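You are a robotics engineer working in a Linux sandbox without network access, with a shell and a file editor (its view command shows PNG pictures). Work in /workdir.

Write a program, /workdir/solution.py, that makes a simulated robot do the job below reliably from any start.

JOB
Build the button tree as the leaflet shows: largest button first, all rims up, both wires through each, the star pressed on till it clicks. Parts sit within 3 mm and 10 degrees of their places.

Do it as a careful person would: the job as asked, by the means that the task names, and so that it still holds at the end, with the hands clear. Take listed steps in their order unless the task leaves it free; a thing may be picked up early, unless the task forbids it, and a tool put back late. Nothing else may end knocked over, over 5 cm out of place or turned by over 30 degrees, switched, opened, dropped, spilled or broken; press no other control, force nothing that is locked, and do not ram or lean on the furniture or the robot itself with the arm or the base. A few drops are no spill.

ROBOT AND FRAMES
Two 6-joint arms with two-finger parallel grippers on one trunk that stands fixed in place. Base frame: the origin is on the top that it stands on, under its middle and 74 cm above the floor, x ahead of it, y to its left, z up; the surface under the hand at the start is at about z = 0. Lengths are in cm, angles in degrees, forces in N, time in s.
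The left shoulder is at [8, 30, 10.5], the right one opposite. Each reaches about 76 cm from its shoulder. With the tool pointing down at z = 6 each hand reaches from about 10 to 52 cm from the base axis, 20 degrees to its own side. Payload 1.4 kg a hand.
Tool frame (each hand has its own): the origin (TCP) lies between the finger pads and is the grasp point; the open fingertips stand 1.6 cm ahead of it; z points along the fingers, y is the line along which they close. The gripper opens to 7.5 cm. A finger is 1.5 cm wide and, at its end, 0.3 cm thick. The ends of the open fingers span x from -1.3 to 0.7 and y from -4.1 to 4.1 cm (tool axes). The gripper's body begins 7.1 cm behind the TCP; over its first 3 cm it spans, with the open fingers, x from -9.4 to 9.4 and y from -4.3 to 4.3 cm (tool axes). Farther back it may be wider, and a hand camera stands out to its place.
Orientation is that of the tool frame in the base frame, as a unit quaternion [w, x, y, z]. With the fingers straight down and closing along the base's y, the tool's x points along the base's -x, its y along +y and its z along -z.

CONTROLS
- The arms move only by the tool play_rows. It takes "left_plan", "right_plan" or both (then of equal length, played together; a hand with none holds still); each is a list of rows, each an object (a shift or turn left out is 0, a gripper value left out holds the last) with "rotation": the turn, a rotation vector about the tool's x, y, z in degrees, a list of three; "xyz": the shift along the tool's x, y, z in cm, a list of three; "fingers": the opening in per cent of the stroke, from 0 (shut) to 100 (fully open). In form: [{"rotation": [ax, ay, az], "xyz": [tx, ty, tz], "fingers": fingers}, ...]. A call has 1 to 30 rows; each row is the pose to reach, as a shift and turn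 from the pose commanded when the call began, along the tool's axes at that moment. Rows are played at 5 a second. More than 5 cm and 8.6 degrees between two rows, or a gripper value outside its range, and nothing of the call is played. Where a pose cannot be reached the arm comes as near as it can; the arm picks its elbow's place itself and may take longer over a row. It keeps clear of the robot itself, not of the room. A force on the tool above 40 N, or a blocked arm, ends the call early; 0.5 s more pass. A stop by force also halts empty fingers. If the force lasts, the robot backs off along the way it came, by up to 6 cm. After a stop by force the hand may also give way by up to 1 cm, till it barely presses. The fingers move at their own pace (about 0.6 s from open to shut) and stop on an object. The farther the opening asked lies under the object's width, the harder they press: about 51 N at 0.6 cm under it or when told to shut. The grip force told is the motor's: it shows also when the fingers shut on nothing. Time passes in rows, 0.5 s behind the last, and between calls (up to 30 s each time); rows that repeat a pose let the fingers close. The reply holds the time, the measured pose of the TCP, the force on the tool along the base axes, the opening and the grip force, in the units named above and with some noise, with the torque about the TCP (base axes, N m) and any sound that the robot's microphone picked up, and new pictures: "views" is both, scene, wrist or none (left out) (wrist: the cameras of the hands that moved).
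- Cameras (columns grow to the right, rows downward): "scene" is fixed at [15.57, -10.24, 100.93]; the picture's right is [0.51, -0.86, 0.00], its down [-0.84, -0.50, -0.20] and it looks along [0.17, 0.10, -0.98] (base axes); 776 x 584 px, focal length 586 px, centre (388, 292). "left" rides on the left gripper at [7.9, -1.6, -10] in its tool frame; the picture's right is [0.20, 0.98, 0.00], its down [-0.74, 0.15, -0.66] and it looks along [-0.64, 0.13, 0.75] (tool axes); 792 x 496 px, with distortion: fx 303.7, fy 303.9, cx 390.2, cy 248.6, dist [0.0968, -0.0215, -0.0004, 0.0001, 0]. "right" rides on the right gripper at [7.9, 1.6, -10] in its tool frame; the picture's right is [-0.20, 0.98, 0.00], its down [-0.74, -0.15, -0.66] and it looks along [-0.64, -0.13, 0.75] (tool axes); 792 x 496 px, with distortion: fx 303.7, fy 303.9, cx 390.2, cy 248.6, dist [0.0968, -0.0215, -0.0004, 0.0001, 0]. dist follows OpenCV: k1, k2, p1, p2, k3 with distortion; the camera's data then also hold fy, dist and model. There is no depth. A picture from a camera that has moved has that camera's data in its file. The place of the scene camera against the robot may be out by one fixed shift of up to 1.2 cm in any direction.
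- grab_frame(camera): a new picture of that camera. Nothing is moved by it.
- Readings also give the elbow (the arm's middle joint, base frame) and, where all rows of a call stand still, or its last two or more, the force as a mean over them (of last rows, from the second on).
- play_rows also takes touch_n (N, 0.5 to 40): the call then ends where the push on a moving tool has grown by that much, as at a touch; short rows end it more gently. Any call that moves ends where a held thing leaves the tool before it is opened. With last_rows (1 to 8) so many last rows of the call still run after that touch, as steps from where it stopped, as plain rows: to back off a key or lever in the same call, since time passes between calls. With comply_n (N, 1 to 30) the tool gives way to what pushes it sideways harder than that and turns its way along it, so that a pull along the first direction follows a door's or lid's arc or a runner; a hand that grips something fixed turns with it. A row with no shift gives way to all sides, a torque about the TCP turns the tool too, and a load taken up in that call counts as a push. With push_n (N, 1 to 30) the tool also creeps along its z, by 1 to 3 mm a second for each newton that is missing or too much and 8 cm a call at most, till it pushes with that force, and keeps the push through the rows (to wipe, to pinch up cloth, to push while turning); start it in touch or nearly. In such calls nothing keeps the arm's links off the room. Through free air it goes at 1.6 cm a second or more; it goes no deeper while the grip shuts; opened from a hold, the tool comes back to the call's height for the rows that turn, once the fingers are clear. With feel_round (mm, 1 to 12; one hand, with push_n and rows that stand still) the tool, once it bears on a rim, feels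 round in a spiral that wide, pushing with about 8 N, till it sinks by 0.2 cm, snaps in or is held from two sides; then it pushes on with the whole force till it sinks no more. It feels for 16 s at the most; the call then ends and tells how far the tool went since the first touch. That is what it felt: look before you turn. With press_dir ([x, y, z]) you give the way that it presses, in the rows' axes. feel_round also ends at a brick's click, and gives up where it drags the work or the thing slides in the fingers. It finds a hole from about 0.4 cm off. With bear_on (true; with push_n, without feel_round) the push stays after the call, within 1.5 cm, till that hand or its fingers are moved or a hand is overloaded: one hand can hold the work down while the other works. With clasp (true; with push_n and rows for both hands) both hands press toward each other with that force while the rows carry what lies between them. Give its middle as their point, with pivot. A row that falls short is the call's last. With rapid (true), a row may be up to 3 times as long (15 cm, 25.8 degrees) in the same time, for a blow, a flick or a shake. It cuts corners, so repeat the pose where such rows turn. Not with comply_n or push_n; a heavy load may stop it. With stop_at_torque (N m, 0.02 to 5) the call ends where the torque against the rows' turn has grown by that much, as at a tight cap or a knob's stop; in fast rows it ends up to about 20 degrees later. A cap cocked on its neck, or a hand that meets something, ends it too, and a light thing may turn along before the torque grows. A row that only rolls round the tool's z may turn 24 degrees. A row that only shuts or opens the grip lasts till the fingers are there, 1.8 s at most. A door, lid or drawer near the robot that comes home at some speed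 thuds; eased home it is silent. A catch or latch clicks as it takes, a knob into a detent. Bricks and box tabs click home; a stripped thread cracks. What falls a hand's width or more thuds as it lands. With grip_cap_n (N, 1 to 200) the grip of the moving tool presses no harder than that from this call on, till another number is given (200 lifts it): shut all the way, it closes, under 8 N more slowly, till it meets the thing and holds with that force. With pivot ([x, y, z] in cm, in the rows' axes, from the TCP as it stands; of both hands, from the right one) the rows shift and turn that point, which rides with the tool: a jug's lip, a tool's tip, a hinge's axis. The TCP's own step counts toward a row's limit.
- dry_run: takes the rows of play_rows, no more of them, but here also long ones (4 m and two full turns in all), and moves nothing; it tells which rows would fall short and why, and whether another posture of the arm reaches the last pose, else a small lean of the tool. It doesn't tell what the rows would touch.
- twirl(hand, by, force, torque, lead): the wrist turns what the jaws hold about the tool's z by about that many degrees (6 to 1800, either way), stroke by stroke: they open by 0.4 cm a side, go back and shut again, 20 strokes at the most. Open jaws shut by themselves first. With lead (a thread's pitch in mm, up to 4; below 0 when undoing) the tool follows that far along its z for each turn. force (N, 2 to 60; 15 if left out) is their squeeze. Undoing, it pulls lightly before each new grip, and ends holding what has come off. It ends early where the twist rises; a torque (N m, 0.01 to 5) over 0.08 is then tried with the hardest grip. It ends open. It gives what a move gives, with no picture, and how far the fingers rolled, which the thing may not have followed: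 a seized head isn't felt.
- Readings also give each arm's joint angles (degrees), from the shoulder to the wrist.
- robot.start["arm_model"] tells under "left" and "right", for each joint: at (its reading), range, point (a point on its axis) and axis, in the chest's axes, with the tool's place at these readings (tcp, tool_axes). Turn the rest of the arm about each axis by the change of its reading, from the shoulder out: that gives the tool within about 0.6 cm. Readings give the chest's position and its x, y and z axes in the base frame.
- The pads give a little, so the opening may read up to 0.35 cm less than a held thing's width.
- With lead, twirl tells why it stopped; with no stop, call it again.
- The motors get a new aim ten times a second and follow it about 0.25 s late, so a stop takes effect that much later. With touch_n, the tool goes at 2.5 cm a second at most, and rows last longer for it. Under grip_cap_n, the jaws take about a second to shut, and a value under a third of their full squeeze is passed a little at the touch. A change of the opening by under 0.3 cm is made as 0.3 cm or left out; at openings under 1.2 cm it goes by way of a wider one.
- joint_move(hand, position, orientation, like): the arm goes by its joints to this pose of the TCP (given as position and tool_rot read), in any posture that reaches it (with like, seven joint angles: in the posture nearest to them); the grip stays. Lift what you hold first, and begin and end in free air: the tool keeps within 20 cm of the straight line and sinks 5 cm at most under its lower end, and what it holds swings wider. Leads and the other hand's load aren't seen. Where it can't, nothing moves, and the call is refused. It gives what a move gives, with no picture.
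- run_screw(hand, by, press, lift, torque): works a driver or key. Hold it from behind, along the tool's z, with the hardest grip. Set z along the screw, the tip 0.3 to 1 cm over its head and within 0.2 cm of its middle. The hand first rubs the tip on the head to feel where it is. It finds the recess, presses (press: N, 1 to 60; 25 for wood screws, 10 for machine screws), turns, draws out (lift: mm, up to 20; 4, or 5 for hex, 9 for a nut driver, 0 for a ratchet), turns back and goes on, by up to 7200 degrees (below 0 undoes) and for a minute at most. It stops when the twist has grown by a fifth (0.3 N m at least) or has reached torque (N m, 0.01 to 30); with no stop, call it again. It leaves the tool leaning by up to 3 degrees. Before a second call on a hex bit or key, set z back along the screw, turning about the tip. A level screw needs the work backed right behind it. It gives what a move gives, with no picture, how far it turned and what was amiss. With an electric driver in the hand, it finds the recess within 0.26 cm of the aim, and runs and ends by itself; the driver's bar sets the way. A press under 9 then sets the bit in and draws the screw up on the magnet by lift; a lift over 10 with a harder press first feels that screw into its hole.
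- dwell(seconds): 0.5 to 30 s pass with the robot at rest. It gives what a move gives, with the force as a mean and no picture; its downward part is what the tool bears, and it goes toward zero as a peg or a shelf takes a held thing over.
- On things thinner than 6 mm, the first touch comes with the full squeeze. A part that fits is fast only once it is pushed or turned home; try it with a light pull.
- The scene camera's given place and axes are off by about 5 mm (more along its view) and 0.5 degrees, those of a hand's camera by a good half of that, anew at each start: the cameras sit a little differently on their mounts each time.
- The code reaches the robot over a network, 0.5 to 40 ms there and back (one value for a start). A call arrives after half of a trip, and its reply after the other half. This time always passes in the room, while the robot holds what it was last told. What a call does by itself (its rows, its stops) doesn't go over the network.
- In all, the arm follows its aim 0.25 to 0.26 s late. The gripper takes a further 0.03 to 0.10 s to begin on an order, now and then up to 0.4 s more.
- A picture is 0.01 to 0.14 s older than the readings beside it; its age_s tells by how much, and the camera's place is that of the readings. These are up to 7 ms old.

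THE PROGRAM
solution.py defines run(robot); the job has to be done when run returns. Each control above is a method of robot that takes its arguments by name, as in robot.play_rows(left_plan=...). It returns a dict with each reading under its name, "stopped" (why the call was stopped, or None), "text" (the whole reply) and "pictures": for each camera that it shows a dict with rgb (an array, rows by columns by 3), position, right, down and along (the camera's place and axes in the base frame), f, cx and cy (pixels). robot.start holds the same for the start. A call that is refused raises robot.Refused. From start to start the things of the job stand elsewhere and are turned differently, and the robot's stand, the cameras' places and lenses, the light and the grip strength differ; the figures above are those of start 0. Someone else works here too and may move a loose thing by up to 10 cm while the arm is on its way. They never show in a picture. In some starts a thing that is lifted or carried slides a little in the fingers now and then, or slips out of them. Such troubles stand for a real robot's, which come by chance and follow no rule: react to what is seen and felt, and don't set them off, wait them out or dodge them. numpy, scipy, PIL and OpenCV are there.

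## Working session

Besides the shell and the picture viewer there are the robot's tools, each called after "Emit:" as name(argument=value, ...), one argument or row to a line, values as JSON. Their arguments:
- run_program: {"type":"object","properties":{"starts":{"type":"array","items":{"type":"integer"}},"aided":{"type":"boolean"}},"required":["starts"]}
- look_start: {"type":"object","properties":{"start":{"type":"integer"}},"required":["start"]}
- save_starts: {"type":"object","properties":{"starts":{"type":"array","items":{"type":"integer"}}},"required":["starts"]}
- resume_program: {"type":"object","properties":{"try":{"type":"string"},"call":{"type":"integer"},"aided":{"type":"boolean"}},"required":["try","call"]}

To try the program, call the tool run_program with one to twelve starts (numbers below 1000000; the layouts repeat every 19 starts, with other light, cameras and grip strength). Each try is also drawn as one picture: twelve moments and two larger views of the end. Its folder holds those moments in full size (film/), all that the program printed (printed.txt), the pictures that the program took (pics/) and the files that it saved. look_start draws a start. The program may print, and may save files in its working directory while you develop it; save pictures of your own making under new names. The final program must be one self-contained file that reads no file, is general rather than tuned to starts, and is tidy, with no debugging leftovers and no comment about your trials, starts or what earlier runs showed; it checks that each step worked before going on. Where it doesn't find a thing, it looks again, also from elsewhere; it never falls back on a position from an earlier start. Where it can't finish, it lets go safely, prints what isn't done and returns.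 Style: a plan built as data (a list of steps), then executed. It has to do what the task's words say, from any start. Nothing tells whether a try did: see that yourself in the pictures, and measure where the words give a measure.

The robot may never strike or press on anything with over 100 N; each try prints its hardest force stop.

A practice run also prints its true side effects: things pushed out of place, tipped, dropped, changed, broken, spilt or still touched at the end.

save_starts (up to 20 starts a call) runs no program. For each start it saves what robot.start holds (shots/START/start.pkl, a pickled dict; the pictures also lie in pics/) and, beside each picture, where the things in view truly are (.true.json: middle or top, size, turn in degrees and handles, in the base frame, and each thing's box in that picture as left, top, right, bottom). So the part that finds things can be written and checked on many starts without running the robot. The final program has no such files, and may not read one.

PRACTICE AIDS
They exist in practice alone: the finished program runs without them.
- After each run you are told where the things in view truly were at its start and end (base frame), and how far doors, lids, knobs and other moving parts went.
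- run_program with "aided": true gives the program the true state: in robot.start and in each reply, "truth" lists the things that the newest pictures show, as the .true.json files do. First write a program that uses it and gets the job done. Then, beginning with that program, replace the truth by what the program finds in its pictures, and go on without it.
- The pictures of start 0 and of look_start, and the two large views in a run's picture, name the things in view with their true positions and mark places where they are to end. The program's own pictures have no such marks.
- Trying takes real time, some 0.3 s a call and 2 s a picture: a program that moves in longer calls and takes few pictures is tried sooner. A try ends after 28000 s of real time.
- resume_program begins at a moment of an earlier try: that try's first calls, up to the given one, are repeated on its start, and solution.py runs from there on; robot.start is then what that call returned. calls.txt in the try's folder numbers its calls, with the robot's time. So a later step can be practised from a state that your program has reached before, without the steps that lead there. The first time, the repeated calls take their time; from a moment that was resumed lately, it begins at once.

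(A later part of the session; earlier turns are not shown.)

```bash
cd /workdir/dev; ls; wc -l p1.py p2.py p3.py p4.py hook.py h2.py; cat build.sh; cat x_star.py; cat h2.py
```

```text
a1.py
a10.py
a11.py
a2.py
a3.py
a4.py
a5.py
a6.py
a7.py
a8.py
a9.py
body.py
body2.py
body3.py
body4.py
build.sh
cal1.py
cal2.py
cal_004_start0.pkl
cal_004_start9.pkl
conv.py
ds.py
dv.py
e1.py
e10.py
e2.py
e3.py
e4.py
e5.py
e6.py
e7.py
e8.py
e9.py
fake.py
h2.py
hook.py
kin.py
lay.py
mont.py
oor.py
p1.py
p2.py
p2_old.py
p3.py
p4.py
par.sh
rp.py
sp2.py
st.py
stiff.py
sub.py
t1.py
t2.py
t3.py
t4.py
t5.py
t6.py
t7.py
t8.py
vis0.py
x_drop.py
x_dry.py
x_flip.py
x_star.py
xbase.py
  128 p1.py
  568 p2.py
  296 p3.py
  648 p4.py
   28 hook.py
   59 h2.py
 1727 total
#!/bin/sh
cd /workdir/dev; cat p1.py p2.py p3.py p4.py hook.py h2.py $* > ../solution.py; python3 -m py_compile ../solution.py

# practice only: goes straight to the star
_mp=make_plan
def make_plan(b):
    P=_mp(b); del b.loose[:-1]
    b.loose=[Button(*k) for k in BUTTONS.items()]+b.loose
    return [P[0],Step('star',b.loose[-1],[b.fetch])]

import traceback, functools
TAP=None
key=pkey
def tr(p):
    t=TAP.truth.get(key(p))
    return t and (np.array(t['centre']),t['yaw'],t['tilt'])
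def logged(cls,name,after=None):
    f=getattr(cls,name)
    @functools.wraps(f)
    def g(s,*a,**k):
        c=time.process_time(); n=TAP.n
        try: r=f(s,*a,**k)
        except Trouble as e:
            say(f'[{TAP.t:.0f}s #{TAP.n}] {name} TROUBLE {e}'); raise
        x=''
        if after:
            try: x=after(s,r,*a,**k)
            except Exception as e: x='hookerr '+repr(e)
        if x is not None: say(f'[{TAP.t:.0f}s #{n}-{TAP.n} cpu{time.process_time()-c:.1f}] {name}',x)
        return r
    setattr(cls,name,g)
def err(p):
    t=tr(p)
    if p.pose is None: return f'{p.name}: none'
    if not t: return f'{p.name}: {p.centre}'
    return f'{p.name}: e{(p.centre-t[0])[:2]} z{p.pose[2,3]:.2f} yaw e{wrap(bearing(p.pose[:3,0])-t[1],180):.0f}'
def a_survey(s,r): return '\n  '.join([f'depth {s.depth:.1f}']+[f'{a.side} {a.errors}' for a in s.arms]+[err(p) for p in [s.stand]+s.loose])
def a_close(s,r,g,part,back,*a):
    arm=g.arm; return f'{part.name} {arm.side} cost {g.cost:.1f} w {arm.width} at {place(g.tool)} tilt {np.degrees(np.arccos(-g.tool[2,2])):.0f} q {arm.q.round()} {err(part)} F {arm.force}'
def a_feel(s,r,arm,view,around=()):
    if len(around): return None
    p=arm.load; return f'{r} seen {s.seen:.2f} hold {place(arm.hold)} w {arm.width} tilt {np.degrees(np.arccos(min(1,p.pose[2,2]))):.1f} {err(p)} truth {tr(p)}'
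def a_pin(s,r):
    x=err(s.stand)
    if x!=getattr(s,'lastpin',0): s.lastpin=x; return x+f' n{len(s.stand_views)}'
def a_trace(s,arm,way=None,spin=None):
    p=arm.load; t,st=tr(p),tr(s.stand); f=np.array(arm.reply[arm.side+'_wrist_force'])
    x=f'true way {(st[0]-t[0])[:2]} z {t[0][2]} yaw {wrap(st[1]-t[1],180):.0f} tilt {t[2]}' if t and st else ''
    if way is not None: x=f'way {way} spin {spin.round(1)} sh {share(s.debug[2]).ravel()} '+x
    say(f'   #{TAP.n}',x,'F',f,arm.heard[-1])
Builder.trace=a_trace
logged(Builder,'inspect',lambda s,r,a:f'relief {np.array(a.load.reliefs)*100} above {from_above(a.hold)}' if a.load.fallen or a.load.reliefs[0]<.08 and isinstance(a.load,Button) else None)
logged(Builder,'survey',a_survey); logged(Builder,'close_in',a_close); logged(Builder,'feel_load',a_feel); logged(Builder,'meeting',lambda s,r,g:np.array(s.dbg))
logged(Builder,'pin_stand',a_pin)
for nm in ('approach','thread','press','put_aside','hand_over','recover','give_up'): logged(Builder,nm)
for nm in ('take','fetch','lower','let_go','check'): logged(Builder,nm,lambda *a:None)
logged(Builder,'is_seated',lambda s,r,p,v:f'{r} z {s.debug[1].pose[2,3]:.2f} {share(s.debug[2]).ravel()} truth {tr(p)}')
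_i0=Builder.__init__
def _i(s,robot): TAP.b=s; _i0(s,robot)
Builder.__init__=_i
_run=run
def run(robot):
    global TAP
    TAP=Tap(robot)
    try: _run(TAP)
    except Exception as e:
        say(traceback.format_exc()); print('EXC',repr(e)[:100])
    say('end t',TAP.t,'calls',TAP.n,'cpu',time.process_time())
```

```bash
cd /workdir/dev; cat p4.py | head -520
```

```text
# ------------------------------------------------------- looking for things

# Places on the table that the hands' cameras look at, for the left arm; the right arm's are mirrored.
SURVEY = [(28, 0), (20, 18), (40, 22), (22, -4), (42, 0), (32, 6)]
SEARCH = [(10, 8), (30, 0), (47, 5), (30, 20), (47, 28), (14, 20), (32, 40), (15, 45), (0, 16)]


class Lookout(Bench):
    """Keeps track of where the things are."""

    def __init__(self, robot):
        super().__init__(robot)
        self.stand_views = []

    def perched(self, part):
        """Whether a part is known to sit loosely on the tree."""
        return part in self.lying() and part.pose is not None and part.centre[2] > REEL_TOP

    def view_of(self, arm, spot, earlier=(), height=0.0):
        """A picture of a place on the table, from a posture unlike the earlier ones, or None."""
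        self.park(self.other(arm))
        points = np.r_[spot[:2], 0] + np.array([[7, 0, 0], [-7, 0, 0], [0, 7, 0], [0, -7, 0], [0, 0, height]])
        options = self.viewpoints(arm, points, (24, 40), (30, 70), 4.5)
        if not len(options):
            return None
        earlier = [view.q for view in earlier if view.arm is arm]
        merit = length(options[:, None] - earlier).min(1) if earlier else -length(options - arm.q)
        self.go(arm, options[merit.argmax()], STROKE)
        return arm.look()

    def notice(self, view):
        """Takes over the places of the things in a view, unless they are known from a nearer one."""
        self.notice_stand(view)
        seen = {part: twin for part in self.lying() if (twin := spot(view, part, 0.3, self.depth + 9 if part.fallen else 58))}
        for part, twin in seen.items():
            # A button of the wrong size fits only above or below the table.
            if any(rival.looks_like(twin) and abs(rival.lift) < abs(twin.lift)
                   and length(rival.centre - twin.centre) < 0.8 + 3 * abs(rival.lift - twin.lift) for rival in seen.values()):
                continue
            if part.pose is not None and length(part.centre - twin.centre) < 1 and twin.distance > max(part.distance, 22):
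                continue
            for rival in self.lying():
                if rival.pose is not None and twin.level and length(rival.centre - twin.centre) < 2:
                    rival.pose = None
            if isinstance(part, Button):
                face_holes(view, twin)
            part.pose, part.distance = twin.on_table() if twin.level else twin.pose, twin.distance
            if twin.distance < 35:
                self.depth = max(self.depth, part.centre[0])

    def notice_stand(self, view):
        twin = spot(view, self.stand)
        if twin:
            if self.stand.pose is None or length(twin.centre - self.stand.centre) > 1.5:
                self.stand.pose, self.stand_views = shift(twin.centre * [1, 1, 0]), []
            if len(self.stand_views) < 12:
                self.stand_views.append(view)
            self.depth = max(self.depth, twin.centre[0])

    def survey(self):
        """Looks over the table with both hands, learns the arms' errors and finds the things."""
        views = []
        for _ in range(2):
            for arm in self.arms:
                for x, y in SURVEY:
                    views += filter(None, [self.view_of(arm, (x, y * np.sign(arm.base[1])), views)])
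                learn_mount(arm, [view for view in views if view.arm is arm])
            shared, tally = learn_offsets(views, self.stand, self.loose[:-1])
            agreeing = (share(tally) > 0.45).sum(1)
            if all(sum(n > 1 for n, view in zip(agreeing, views) if view.arm is arm) >= 4 for arm in self.arms):
                break
        else:
            raise Trouble("the cameras' views do not agree")
        self.depth = max([self.depth] + [thing.centre[0] for thing in shared])
        for view in views:
            self.notice(view)
        for thing in [self.stand, *self.loose]:
            with suppress(Trouble):
                self.search(thing, 1)

    def search(self, thing, rounds=2):
        """Looks about for a thing whose place is not known, first round where it was last."""
        spots = [(arm, np.array([x, y * np.sign(arm.base[1]), 0])) for x, y in SEARCH for arm in self.arms]
        if thing.lost_at is not None:
            near = thing.lost_at * [1, 1, 0]
            arms = sorted(self.arms, key=lambda arm: abs(length(near - arm.base) - 32))
            close = [near]
            if thing.fallen and self.stand.pose is not None and length(self.stand.centre - near) < 20:
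                close += [self.stand.centre] * 2
            spots = [(arm, middle) for middle in close for arm in arms] + sorted(spots, key=lambda spot: length(spot[1] - near))
        views = []
        for arm, middle in spots * rounds:
            if thing.pose is None and not arm.load and (view := self.view_of(arm, middle, views)):
                views.append(view)
                self.notice(view)
        if thing.pose is None:
            raise Trouble(f"the {thing.name} is not to be seen")

    def pin_stand(self):
        """Finds the stand and the line of its wires, which takes views from several sides."""
        stand = self.stand
        self.search(stand)
        for arm in [arm for arm in self.arms for _ in range(2) if not arm.load] * 3:
            if len(self.stand_views) < 4 and (view := self.view_of(arm, stand.centre, self.stand_views, WIRE_TOP)):
                self.notice_stand(view)
        views = self.stand_views
        if len(views) < 2:
            raise stand.lost()
        fit(views, {stand: [1, 1, 0, 0, 0, 0]}, reaches=(8, 5, 3), play=0.2)
        face_wires(views, stand)
        fit(views, {stand: [1, 1, 0, 0, 0, 3]}, reaches=(3, 2), play=0.1)


# ---------------------------------------------------------------- planning

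Grasp = namedtuple("Grasp", "cost arm tool hold")
HOVER = 4.5  # how far from a part a hand stops to look
ABOVE = 4.0  # how far over the wires a part is brought


def opening(part, hold):
    return np.minimum(part.span(hold) + 1.8, STROKE)


def pads(part, hold):
    """Where the two fingertips touch the part, in its axes."""
    return apply(inv(hold), part.span(hold)[..., None, None] * np.array([Y, -Y]) / 2 + Z * (TIP - 0.3))


def raised(pose, *heights):
    """The pose(s) at several heights, along a new last axis."""
    return shift(np.outer(heights, Z)) @ pose[..., None, :, :]


def strain(spare, room):
    """The cost of a posture with so many degrees to spare and so much room."""
    cost = (7 / np.maximum(spare, 0.1)) ** 2 + (1.2 / np.maximum(room - 1, 0.1)) ** 2
    return np.where((spare > 2.5) & (room > 1.5), cost, np.inf)


class Planner(Lookout):
    """Chooses hands, grasps and postures."""

    def __init__(self, robot):
        super().__init__(robot)
        self.failed = []  # tool poses with which a part could not be taken

    def effort(self, arm, tools, width, wanted, without, give=0.0):
        """The cost of each column of tool poses; infinite if it is out of reach, too tight or not wanted."""
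        q, other = inverse(arm.base, tools), self.other(arm)
        spare, room = arm.slack(q).min(1) + 2 * give, np.zeros(len(q))
        wanted = wanted & (spare > 2.5)
        if wanted.any():
            widths = np.broadcast_to(width, len(q))[wanted, None]
            room[wanted] = self.clearance(arm, q[wanted], widths, [other.balls(other.rest)], without, 1.0).min(1)
        return strain(spare, room + give)

    def table_effort(self, arm, part, tools, hold, wanted=True, give=0.0):
        without = [part, self.stand] if self.perched(part) else [part]
        return self.effort(arm, raised(tools, 0, HOVER), opening(part, hold), wanted, without, give)

    def seats(self):
        return self.stand.pose @ shift(Z * self.stand.top) @ turn(Z, [0, 180])

    def column(self, tools):
        """The tool pose(s) at the seat, at the wires' ends and over them."""
        rise = WIRE_TOP - self.stand.top
        return raised(tools, 0, rise, rise + ABOVE)

    def tree_effort(self, arm, part, holds, wanted=True):
        """The cost of threading with each hold, for the two ways round in which the part fits."""
        return np.array([self.effort(arm, self.column(seat @ inv(holds)), opening(part, holds), wanted, [part, self.stand])
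                         for seat in self.seats()])

    def onward_effort(self, arm, part, holds, wanted=True):
        """The cost of getting a held part to the tree: at once, or by way of the other hand."""
        effort = self.tree_effort(arm, part, holds, wanted & from_above(holds)).min(0)
        if part.passable(holds).any():
            next_holds, costs = part.top_holds()
            effort[part.passable(holds)] = (costs + self.tree_effort(self.other(arm), part, next_holds).min(0)).min(initial=20)
        return effort

    def best_grasp(self, part, pose, near=None, give=0.0):
        """The cheapest grasp for a part that lies at pose, if need be with less room than is usually kept.

        A grasp that leads no further costs 30 more; one like the grasp near is preferred.
        """
        tools, holds, costs = part.at(pose).grasps()
        for tool in self.failed:
            costs = costs + 12 * (length(place(tools) - place(tool)) < 3) * (length(rotvec(inv(tool) @ tools)) < 20)
        grasps = []
        for arm in self.arms:
            kept = near is not None and near.arm is arm
            total = costs + self.table_effort(arm, part, tools, holds, costs < np.inf, max(give, 0.5 * kept))
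            total += np.minimum(self.onward_effort(arm, part, holds, total < np.inf), 30)
            if near:
                total += 8 * (not kept) + np.minimum(length(rotvec(inv(near.tool) @ tools)) / 5, 4)
            grasps.append(Grasp(total.min(), arm, tools[total.argmin()], holds[total.argmin()]))
        best = min(grasps, key=lambda grasp: grasp.cost)
        return self.best_grasp(part, pose, near, give + 0.3) if best.cost == np.inf and give < 0.8 else best

    def resting_place(self, arm):
        """A free place on the table where the held part can be put down and taken up again in a better way."""
        part = arm.load
        spots = RNG.uniform([12, -34, 0], [self.depth - 2, 34, 0], (3000, 3))
        for x, y, radius, top in TRUNK + FEET + self.posts():
            spots = spots[length(spots[:, :2] - [x, y]) > radius + part.radius + min(2 + top / 2, 7)]
        rest = np.eye(4) if from_above(arm.hold) else shift(-part.at(arm.found).centre * [1, 1, 0]) @ arm.found
        poses = shift(spots[:400]) @ turn(Z, RNG.uniform(0, 360, len(spots[:400]))) @ rest
        costs = self.table_effort(arm, part, poses @ inv(arm.hold), arm.hold) + length(place(poses) - place(arm.pose)) / 20
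        options = RNG.permutation(np.flatnonzero(costs < np.inf))[:25]
        if not len(options):
            raise Trouble(f"there is no place to put the {part.name} down")
        return poses[min(options, key=lambda k: costs[k] + self.best_grasp(part, poses[k]).cost)]

    def meeting(self, giver, count=40000):
        """The giver's tool pose and the other hand's grasp for passing a part from hand to hand."""
        part, taker = giver.load, self.other(giver)
        holds, costs = part.top_holds()
        costs = costs + np.minimum(self.tree_effort(taker, part, holds).min(0), 30)
        poses = shift(RNG.uniform([14, -22, 10], [self.depth, 22, 28], (count, 3)))
        poses[:, :3, :3] = Rotation.random(count, RNG).as_matrix()
        steps, odds = shift(np.outer([0, -HOVER - 1], Z)), np.exp(-costs / 10)
        poses = RNG.choice(poses[giver.slack(inverse(giver.base, poses @ inv(giver.hold))) > 8], count)
        pick = RNG.choice(len(holds), count, p=odds / odds.sum())
        giving, taking = (inverse(arm.base, (poses @ inv(hold))[:, None] @ steps)
                          for arm, hold in ((giver, giver.hold), (taker, holds[pick])))
        spare = np.minimum(giver.slack(giving), taker.slack(taking)).min(1)
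        good = np.argsort(costs[pick] + strain(spare / 2, 9))[:1200]
        giving, taking, poses, pick = giving[good], taking[good], poses[good], pick[good]
        widths = opening(part, giver.hold), opening(part, holds[pick])
        room = np.minimum(self.clearance(giver, giving, widths[0], []), self.clearance(taker, taking, widths[1][:, None], [])).min(1)
        apart = np.minimum(gap(giver.balls(giving[:, 0], None, 0.01), taker.balls(taking[:, 0], widths[1])),
                           gap(giver.balls(giving[:, 0], widths[0], 0.01), taker.balls(taking[:, 0], part.span(holds[pick]))))
        between = length(pads(part, holds[pick])[:, :, None] - pads(part, giver.hold)).min((1, 2))
        aside = length(place(poses)[:, :2] - self.stand.centre[:2])
        total = (costs[pick] + strain(spare[good] / 2, room - 1.5) + strain(90, 1.3 + 2 * apart) + strain(90, between)
                 + place(poses)[:, 2] / 10 + np.maximum(14 - aside, 0) / 3)
        if not (total < np.inf).any():
            raise Trouble(f"the hands cannot pass the {part.name} to each other")
        best = total.argmin()
        self.dbg = total[best], spare[good][best], room[best], apart[best], len(good), (total < np.inf).sum()
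        return giving[best, 0], Grasp(total[best], taker, poses[best] @ inv(holds[pick[best]]), holds[pick[best]])

    def watch_post(self, arm, column):
        """Joint angles from which the other hand sees the wires' ends and the held part from the side."""
        part, watcher, tips = arm.load, self.other(arm), self.stand.centre + Z * WIRE_TOP
        points = tips + np.array([[0, 0, 5], [0, 0, -7], [3, 0, 0], [-3, 0, 0], [0, 3, 0], [0, -3, 0]])
        others = [arm.balls(q, opening(part, arm.hold)) for q in inverse(arm.base, column)]
        options = self.viewpoints(watcher, points, (18, 48), (-5, 40), 3.5, others=others)
        if not len(options):
            raise Trouble(f"the {watcher.side} hand cannot watch the wires")
        eyes = place(forward(watcher.base, options) @ watcher.mount)
        along = unit((tips - place(column[1] @ arm.mount)) * [1, 1, 0])
        across = length(np.cross(unit(eyes - tips), along))
        cost = length(eyes - tips) / np.maximum(across, 0.1) ** 2 + 0.5 * np.abs(eyes[:, 2] - WIRE_TOP - 4)
        edge = part.solids[0].corners[:, 0].max() * along
        shown = tips + np.array([edge + Z * 0.4, -edge + Z * 0.4, 0.6 * along - Z * 0.3, -0.6 * along - Z * 0.3, -Z])
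        fingers = hand_things(column[1], part.span(arm.hold))
        return options[min(np.argsort(cost)[:60], key=lambda k: cost[k] - 8 * in_sight(eyes[k], shown, fingers, 0.2).sum())]


# ----------------------------------------------------------------- the job

LENIENCE = 0.4
GUESSES = (0, 0.15, -0.15, 0.3, -0.3)  # after a miss, the holes are sought along the hand's line of sight


class Builder(Planner):
    """Takes, passes, threads and presses the parts."""

    def holder(self):
        return next((arm for arm in self.arms if arm.load), None)

    def locate(self, view, part, reach):
        """Brings the pose of a part before the open fingers up to date; a hand that holds it looks at it too."""
        giver = self.holder()
        if giver:
            theirs, hands = giver.look(), giver.things()
            part.pose = theirs.tool @ giver.hold
            fit([view], {part: np.zeros(6)}, hands, (2 * reach, reach, 8), 0.8)
            tally = fit([view, theirs], {part: 1.5 * part.held_doubt}, hands, (reach, 8, 5, 3, 2), 0.5)
        else:
            tally = fit([view], {part: [reach / 30] * 3 + [0] * 3}, (), (reach, 6, 3, 2))
        if share(tally).min() < 0.4:
            raise Trouble(f"the {part.name} is not before the fingers")
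        if giver:
            giver.hold = inv(theirs.tool) @ part.pose

    def close_in(self, grasp, part, back, play=np.zeros(6)):
        """Brings the open fingers round a part, against the direction back, and shuts them."""
        arm, between = grasp.arm, inv(grasp.tool) @ part.pose
        arm.way_out = place(arm.pose)
        for distance, reach in ((1.8, 16), (0, 10)):
            view = arm.look()
            view.play = play
            self.locate(view, part, reach)
            tool, play = arm.pose @ inv(view.tool) @ part.pose @ inv(between), view.play
            spin = rotvec(tool @ inv(arm.pose)) * bool(distance)
            arm.move(place(tool) + back * distance - place(arm.pose), spin, speed=2.5, trim=(1, 1, 0.5), within=0.08)
        arm.way_out = place(tool) + back * HOVER
        arm.grip(0)
        arm.load, arm.hold, arm.found = part, grasp.hold, part.pose
        if not arm.holds():
            arm.load = None
            part.fallen = True
            arm.grip(opening(part, grasp.hold))
            raise Trouble(f"the fingers do not shut squarely on the {part.name}")

    def hover(self, part):
        """Brings open fingers over a part, and follows it till it shows under them; returns the grasp."""
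        grasp = None
        for _ in range(6):
            self.search(part)
            grasp, last = self.best_grasp(part, part.pose, grasp), grasp
            if grasp.cost == np.inf:
                part.fallen = True
                raise part.lost("lies where no hand can take it")
            arm, over = grasp.arm, shift(Z * HOVER) @ grasp.tool
            off = inv(over) @ arm.pose
            if last and part.distance < 23 and length(place(off)) < 1.5 and length(rotvec(off)) < 10:
                return grasp
            self.park(self.other(arm))
            self.failed.append(grasp.tool)
            self.go(arm, inverse(arm.base, over), opening(part, grasp.hold))
            if length(place(over) - place(arm.pose)) > 0.7:
                arm.move_to(over, within=0.5)
            self.failed.pop()
            if self.perched(part):
                return grasp
            part.lost()
            self.notice(arm.look())
            self.pin_stand()
        self.failed.append(grasp.tool)
        raise Trouble(f"the {part.name} does not stay in sight")

    def take(self, part):
        """Picks a part up."""
        grasp = self.hover(part)
        self.failed.append(grasp.tool)
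        part.distance = np.inf
        try:
            self.close_in(grasp, part, Z)
        except Trouble:
            part.lost()
            raise
        self.failed.pop()
        grasp.arm.leave()

    def feel_load(self, arm, view, around=()):
        """Measures how the part sits in the fingers; returns whether it shows there."""
        part = arm.load
        part.pose = view.tool @ arm.hold
        seen = share(fit([view], {part: part.held_doubt}, around, (20, 10, 5, 3)))[0, 0]
        if isinstance(part, Button):
            face_holes(view, part)
            seen = share(fit([view], {part: part.held_doubt}, around, (3, 2)))[0, 0]
        self.seen = seen
        if seen > 0.35:
            arm.hold = inv(view.tool) @ part.pose
        return seen > 0.35

    def inspect(self, arm):
        """Measures how the part sits in the fingers and which way up it is; returns whether it shows there."""
        part, view = arm.load, arm.look()
        shows = self.feel_load(arm, view)
        if shows and isinstance(part, Button) and from_above(arm.hold):
            part.reliefs[0] = rim_relief(view, part)
            if part.reliefs[0] < part.reliefs[1]:
                arm.hold, arm.found = arm.hold @ part.over, arm.found @ part.over
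        return shows

    def put_aside(self, arm, drop=0.05):
        """Puts the held part down on a free place."""
        part, goal = arm.load, self.resting_place(arm)
        tool = shift(Z * drop) @ goal @ inv(arm.hold)
        self.go(arm, inverse(arm.base, shift(Z * HOVER) @ tool))
        arm.way_out = place(arm.pose)
        arm.move_to(shift(Z * 1.5) @ tool, within=0.1)
        arm.move(place(tool) - place(arm.pose), speed=2, trim=(1, 1, 0.3), within=0.1)
        arm.load, part.pose, part.distance = None, goal, np.inf
        arm.grip(opening(part, arm.hold))
        arm.leave()

    def hand_over(self, giver):
        """Passes the held part to the other hand, which takes it from above."""
        part = giver.load
        giving, (cost, taker, tool, hold) = self.meeting(giver)
        self.park(taker)
        self.go(giver, giving)
        if not self.feel_load(giver, giver.look()):
            raise Trouble(f"the {part.name} has shifted in the fingers")
        tool = part.pose @ inv(hold)
        self.go(taker, inverse(taker.base, tool @ shift(-Z * (HOVER + 1))), opening(part, hold))
        view = taker.look()
        self.locate(view, part, 16)
        if length(rotvec(part.pose @ inv(tool @ hold))) > 7:
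            return  # it sits askew, which calls for another meeting
        self.close_in(Grasp(cost, taker, part.pose @ inv(hold), hold), part, -tool[:3, 2], view.play)
        giver.load, giver.way_out, taker.way_out = None, place(giver.pose @ shift(-Z * (HOVER + 1))), None
        part.reliefs = part.reliefs[::-1]
        giver.grip(opening(part, giver.hold))
        giver.leave()

    def fetch(self, part):
        """Gets the part into a hand, in a hold with which it can be threaded."""
        for _ in range(10):
            self.pin_stand()
            arm = self.holder()
            if arm is None:
                self.take(part)
            elif not self.inspect(arm):
                part.fall()
                self.put_aside(arm, 0.5)
            elif part.passable(arm.hold):
                self.hand_over(arm)
            elif self.onward_effort(arm, part, arm.hold[None])[0] == np.inf:
                self.put_aside(arm)
            else:
                return
        raise Trouble(f"no hand gets a good hold on the {part.name}")

    def find_stand(self, view, reaches, around=()):
        """Makes sure that the stand shows where it is expected, and brings its place up to date."""
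        view.lenience = LENIENCE
        if share(fit([view], {self.stand: [0.5, 0.5, 0, 0, 0, 0]}, around, reaches, 0.2)) < 0.4:
            raise self.stand.lost()

    def approach(self, part):
        """Sets the free hand to watch, and brings the held part over the wires."""
        arm = self.holder()
        watcher, seat = self.other(arm), self.seats()[self.tree_effort(arm, part, arm.hold[None]).argmin()]
        column = self.column(seat @ inv(arm.hold))
        post = self.watch_post(arm, column)
        self.go(watcher, post, STROKE)
        self.find_stand(watcher.look(), (16, 8, 4, 2), arm.things())
        self.go(arm, inverse(arm.base, column[2]))
        self.go(watcher, post, STROKE)
        arm.way_out = place(column[2])
        arm.move_to(shift(Z * 2) @ column[1], within=0.1)

    def measure(self, arm, earlier=()):
        """The held part's way to the wires' ends as a shift and a turn, and both hands' views that tell it."""
        part, stand, hands = arm.load, self.stand, arm.things()
        own, side = views = arm.look(), self.other(arm).look()
        for view, before in zip(views, earlier):
            view.play = before.play
        if not self.feel_load(arm, own, [stand]):
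            raise Trouble(f"the {part.name} has shifted in the fingers")
        reaches = (6, 3) if earlier else (16, 8, 4)
        self.find_stand(side, reaches, [part, *hands])
        fit([own], {stand: np.zeros(6)}, [part], (12, 6, 3), 0.3)
        part.pose = own.tool @ arm.hold
        tally = fit(views, {part: part.held_doubt, stand: [0.3, 0.3, 0, 0, 0, 2]}, hands, reaches + (2,), 0.2)
        self.debug = own, side, tally
        if share(tally.sum(0)).min() < 0.4:
            raise Trouble(f"the {part.name} and the wires do not show clearly")
        arm.hold = inv(own.tool) @ part.pose
        goal = min(self.seats(), key=lambda seat: length(rotvec(seat @ inv(part.pose))))
        return stand.centre + Z * WIRE_TOP - place(part.pose), rotvec(goal @ inv(part.pose)), views

    def shift_load(self, arm, step, spin=np.zeros(3), **how):
        arm.move(step, spin, place(arm.pose @ arm.hold), **how)

    def line_up(self, arm, guess, views):
        """Steers the holes to just over the wires' ends; returns the way that is left and the last views."""
        for tries in range(12):
            way, spin, views = self.measure(arm, views)
            self.trace(arm, way, spin)
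            way = way + guess * unit((self.stand.centre - place(views[0].pose)) * [1, 1, 0])
            gap, aside, askew = -way[2], length(way[:2]), length(spin)
            if gap < 0.6 and (askew > 4 + tries / 3 or aside > 0.4 or gap < 0.05):
                self.shift_load(arm, Z * (1.1 - gap), within=1)
            elif gap < 0.5 and aside < 0.06 + tries / 200:
                return way, views
            else:
                height = 0.9 if gap > 1.4 or askew > 4 + tries / 3 else 0.3 if gap > 0.5 else max(gap - 0.05, 0.2)
                self.shift_load(arm, way + Z * height, spin * (gap > 0.6 and askew > 1.5), speed=1.5, trim=(1, 1, 0.5), within=0.03)
        raise Trouble(f"the {arm.load.name} does not come to rest over the wires")

    def thread(self, part):
        """Lines the part up and lowers it gently till the wires are in its holes; backs off where they are not."""
        arm, views = self.holder(), ()
        for guess in GUESSES:
            way, views = self.line_up(arm, guess, views)
            tips, unloaded = place(arm.pose @ arm.hold) + way, arm.force[2]
            for _ in range(6):
                way = tips - place(arm.pose @ arm.hold)
                self.shift_load(arm, np.r_[way[:2], -0.22], trim=(1, 1, 0), within=0.1)
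                self.trace(arm)
                if arm.force[2] > max(unloaded, 0) + 4.5 or (arm.pose @ arm.hold)[2, 3] < tips[2] - 0.45:
                    break
            way, spin, views = self.measure(arm, views)
            self.trace(arm, way, spin)
            if way[2] > 0.33 and length(way[:2]) < 0.3:
                self.sunk = way[2]
                return
            self.shift_load(arm, Z * (way[2] + 1), within=1)
        raise Trouble(f"the {part.name} does not go onto the wires")

    def lower(self, part):
        """Slides the threaded part straight down to just over its seat."""
        arm = self.holder()
        start, depth = place(arm.pose @ arm.hold), WIRE_TOP - self.sunk - self.stand.top - 0.12
        for down in np.linspace(0, depth, int(depth / 1.2) + 2)[1:]:
            self.shift_load(arm, start - Z * down - place(arm.pose @ arm.hold), speed=2, trim=(1, 1, 0), within=0.06)
        self.trace(arm)

    def press(self, part):
        """Presses the star down, harder and harder, till it clicks."""
        arm = self.holder()
        point, aim = place(arm.pose @ arm.hold), arm.aim
        for _ in range(30):
            if self.clicked() or arm.force[2] > 33:
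                break
            arm.push(-2.5 * Z, point)
            arm.settle(arm.hold, point, (1, 1, 0), 0.06)
            self.trace(arm)
```

```bash
cd /workdir/dev; sed -n '520,650p' p4.py; cat hook.py x_drop.py
```

```text
            self.trace(arm)
        arm.play(sweep(arm.aim, aim, 1.0))
        if not self.clicked():
            raise Trouble("the star does not click")

    def clicked(self):
        return any("snap" in sound or "click" in sound for arm in self.arms for sound in arm.heard)

    def let_go(self, part):
        """Opens the fingers round a part on the tree and lifts the hand clear."""
        arm = self.holder()
        arm.load, part.pose = None, self.seats()[0]
        arm.grip(opening(part, arm.hold))
        arm.leave()

    def is_seated(self, part, views):
        """Whether the part shows on its seat."""
        seat = self.seats()[0]
        twin, hands = part.at(seat), [thing for arm in self.arms for thing in arm.things()]
        for view in views:
            fit([view], {self.stand: np.zeros(6)}, [twin, *hands], (16, 8, 4, 2), 0.3)
        tally = fit(views, {twin: [0.05, 0.05, 0.15, 1, 1, 0], self.stand: [0.2, 0.2, 0, 0, 0, 0]}, hands, (4, 3, 2), 0.2)
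        self.debug = views, twin, tally
        shows = share(tally.sum(0)).min() > 0.45 and abs(twin.pose[2, 3] - seat[2, 3]) < 0.25
        return shows and (self.clicked() or isinstance(part, Button))

    def find_perched(self, part, views):
        """Looks for a part that has stuck on the wires."""
        best, doubt = 0.55, [0.6, 0.6, 1, 20, 20, 20 * isinstance(part, Star)]
        leans = [np.eye(4), *turn(Z, range(0, 360, 90)) @ shift(X * 0.6) @ turn(Y, 25)]
        for height, lean in product(np.arange(WIRE_TOP - 0.4, self.stand.top, -1.5), leans):
            twin = part.at(shift(Z * height) @ self.stand.pose @ lean)
            score = share(fit(views, {twin: doubt}, [self.stand], (14, 8, 4, 2))).min()
            if score > best and twin.centre[2] > self.stand.top + 0.3:
                best, part.pose = score, twin.pose

    def check(self, part):
        if not self.is_seated(part, [arm.look() for arm in self.arms]):
            part.fall()
            raise part.lost("is not on its seat")
        self.count(part)

    def count(self, part):
        self.loose.remove(part)
        self.failed = []
        self.stand.stack(part)
        self.stand_views = self.stand_views[:4]

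    def recover(self):
        """After a failed step: finds out what the hands still hold, and gets them out of tight places."""
        for arm in self.arms:
            part = arm.load
            if part:
                part.pose = arm.pose @ arm.hold
                off = place(part.pose) - Z * WIRE_TOP - (self.stand.lost_at if self.stand.pose is None else self.stand.centre)
                threaded = length(off[:2]) < 0.5 and off[2] < -0.4 and (self.clicked() or isinstance(part, Button))
                if threaded or not arm.holds():
                    arm.load = None
                    part.fall()
                    part.lost()
                    arm.grip(opening(part, arm.hold))
            arm.leave()
        part = self.loose[0] if self.loose else None
        if part in self.lying() and part.pose is None and part.lost_at is not None and part.lost_at[2] > REEL_TOP:
            self.pin_stand()
            if length((part.lost_at - self.stand.centre)[:2]) < 6:
                self.look_on_tree(part)

    def look_on_tree(self, part):
        """Looks whether a part that was let go over the tree is on its seat, or has stuck above it."""
        views = [view for arm in self.arms * 2 if (view := self.view_of(arm, self.stand.centre, (), self.stand.height + 4))]
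        self.clear()
        if self.is_seated(part, views):
            self.count(part)
        else:
            self.find_perched(part, views)

    def give_up(self):
        """Puts down what is held and moves the hands clear, as far as that can be done."""
        for action in (self.recover, lambda: self.holder() and self.put_aside(self.holder(), 0.3), self.clear):
            with suppress(Trouble, self.robot.Refused):
                action()

    def clear(self):
        for arm in self.arms:
            self.park(arm)

    def trace(self, *a):
        pass


Step = namedtuple("Step", "title part actions")
TRIES = 10


def make_plan(builder):
    *buttons, star = builder.loose
    onto_wires = [builder.fetch, builder.approach, builder.thread, builder.lower]
    release = [builder.let_go, builder.check]
    return ([Step("look over the table", None, [builder.survey])]
            + [Step(f"thread the {button.name}", button, onto_wires + release) for button in buttons]
            + [Step("press the star on", star, onto_wires + [builder.press] + release),
               Step("move the hands clear", None, [builder.clear])])


def carry_out(builder, step):
    """Runs a step's actions in order, and starts them again after a trouble; returns whether the step is done."""
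    for attempt in range(TRIES):
        try:
            if attempt:
                builder.recover()
            if step.part is None or step.part in builder.loose:
                for action in step.actions:
                    action(*filter(None, [step.part]))
            return True
        except (Trouble, builder.robot.Refused) as trouble:
            print(f"{step.title}: {trouble}")
    return False


def run(robot):
    builder = Builder(robot)
    plan = make_plan(builder)
    for number, step in enumerate(plan):
        if not carry_out(builder, step):
            builder.give_up()
            print("Not done: " + "; ".join(step.title for step in plan[number:]))
            return
    print("The button tree is built.")

# ======== dev hooks
import pickle, time
np.set_printoptions(precision=2,suppress=True,linewidth=170)
_f=None
def say(*a):
    global _f
    if _f is None: _f=open('say.txt','w')
    print(*a,file=_f,flush=True)
class Tap:
    def __init__(s,robot):
        s.r=robot; s.start=robot.start; s.Refused=robot.Refused; s.truth={}; s.n=0
        s.f=None if hasattr(robot,'replaying') and robot.replaying is True else open('replay.pkl','wb'); s.rec('start',{},robot.start)
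    def rec(s,name,k,o):
        for t in o.get('truth') or []: s.truth[t['size'][0] if t['name']=='coat button' else t['name']]=t
        if s.f: pickle.dump((name,k,dict(o,**(dict(state=export(s.b),truths=dict(s.truth)) if name=='grab_frame' else {}))),s.f); s.f.flush()
        if 't' in o: s.t=o['t']
        return o
    def __getattr__(s,name):
        def f(**k):
            s.n+=1; return s.rec(name,k,getattr(s.r,name)(**k))
        return f
def pkey(p): return p and (round(2*p.radius,1) if isinstance(p,Button) else 'tree '+p.name)
def export(b):
    import inspect
    return dict(tag=[f.function for f in inspect.stack(0)[2:9] if f.function not in ('g','f','look','rec','<lambda>')],depth=b.depth,stand=b.stand.pose,top=b.stand.top,
        loose={pkey(p):(p.pose,p.distance) for p in b.loose},more={pkey(p):(p.fallen,p.lost_at,list(p.reliefs)) for p in b.loose},
        arms={a.side:dict(errors=a.errors,mount=a.mount,hold=a.hold,load=pkey(a.load),aim=a.aim,reply={k:v for k,v in a.reply.items() if k not in('pictures','truth')}) for a in b.arms})

# practice only: opens the fingers now and then while a part is carried
DROP=np.random.default_rng(); _tv=Arm.travel; DROPS={}
def travel(s,way,width=None):
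    p=s.load
    if p and DROPS.get(p,0)<2 and DROP.random()<(.55 if isinstance(p,Button) else .35):
        DROPS[p]=DROPS.get(p,0)+1
        q=np.vstack([sweep(a,b,1) for a,b in zip([s.q]+way,way)]); k=min(len(q)-1,int(DROP.uniform(.15,1.15)*len(q)))
        _tv(s,list(q[:k:8])+[q[k]]); at=place(s.pose@s.hold); s.grip(min(7.5,s.width+1.2)); TAP.dwell(seconds=2)
        o=TAP.grab_frame(camera='scene'); seen=[t for t in o['truth'] if key(p) in(t['size'][0],t['name'])]; st=TAP.b.stand.centre
        say('DROP',p.name,'from',at,'stand',length((at-st)[:2]).round(1),'to',[(t['centre'],t['tilt'],'stand %.1f'%length((t['centre']-st)[:2])) for t in seen])
        raise Trouble('dropped')
    _tv(s,way,width)
Arm.travel=travel
```

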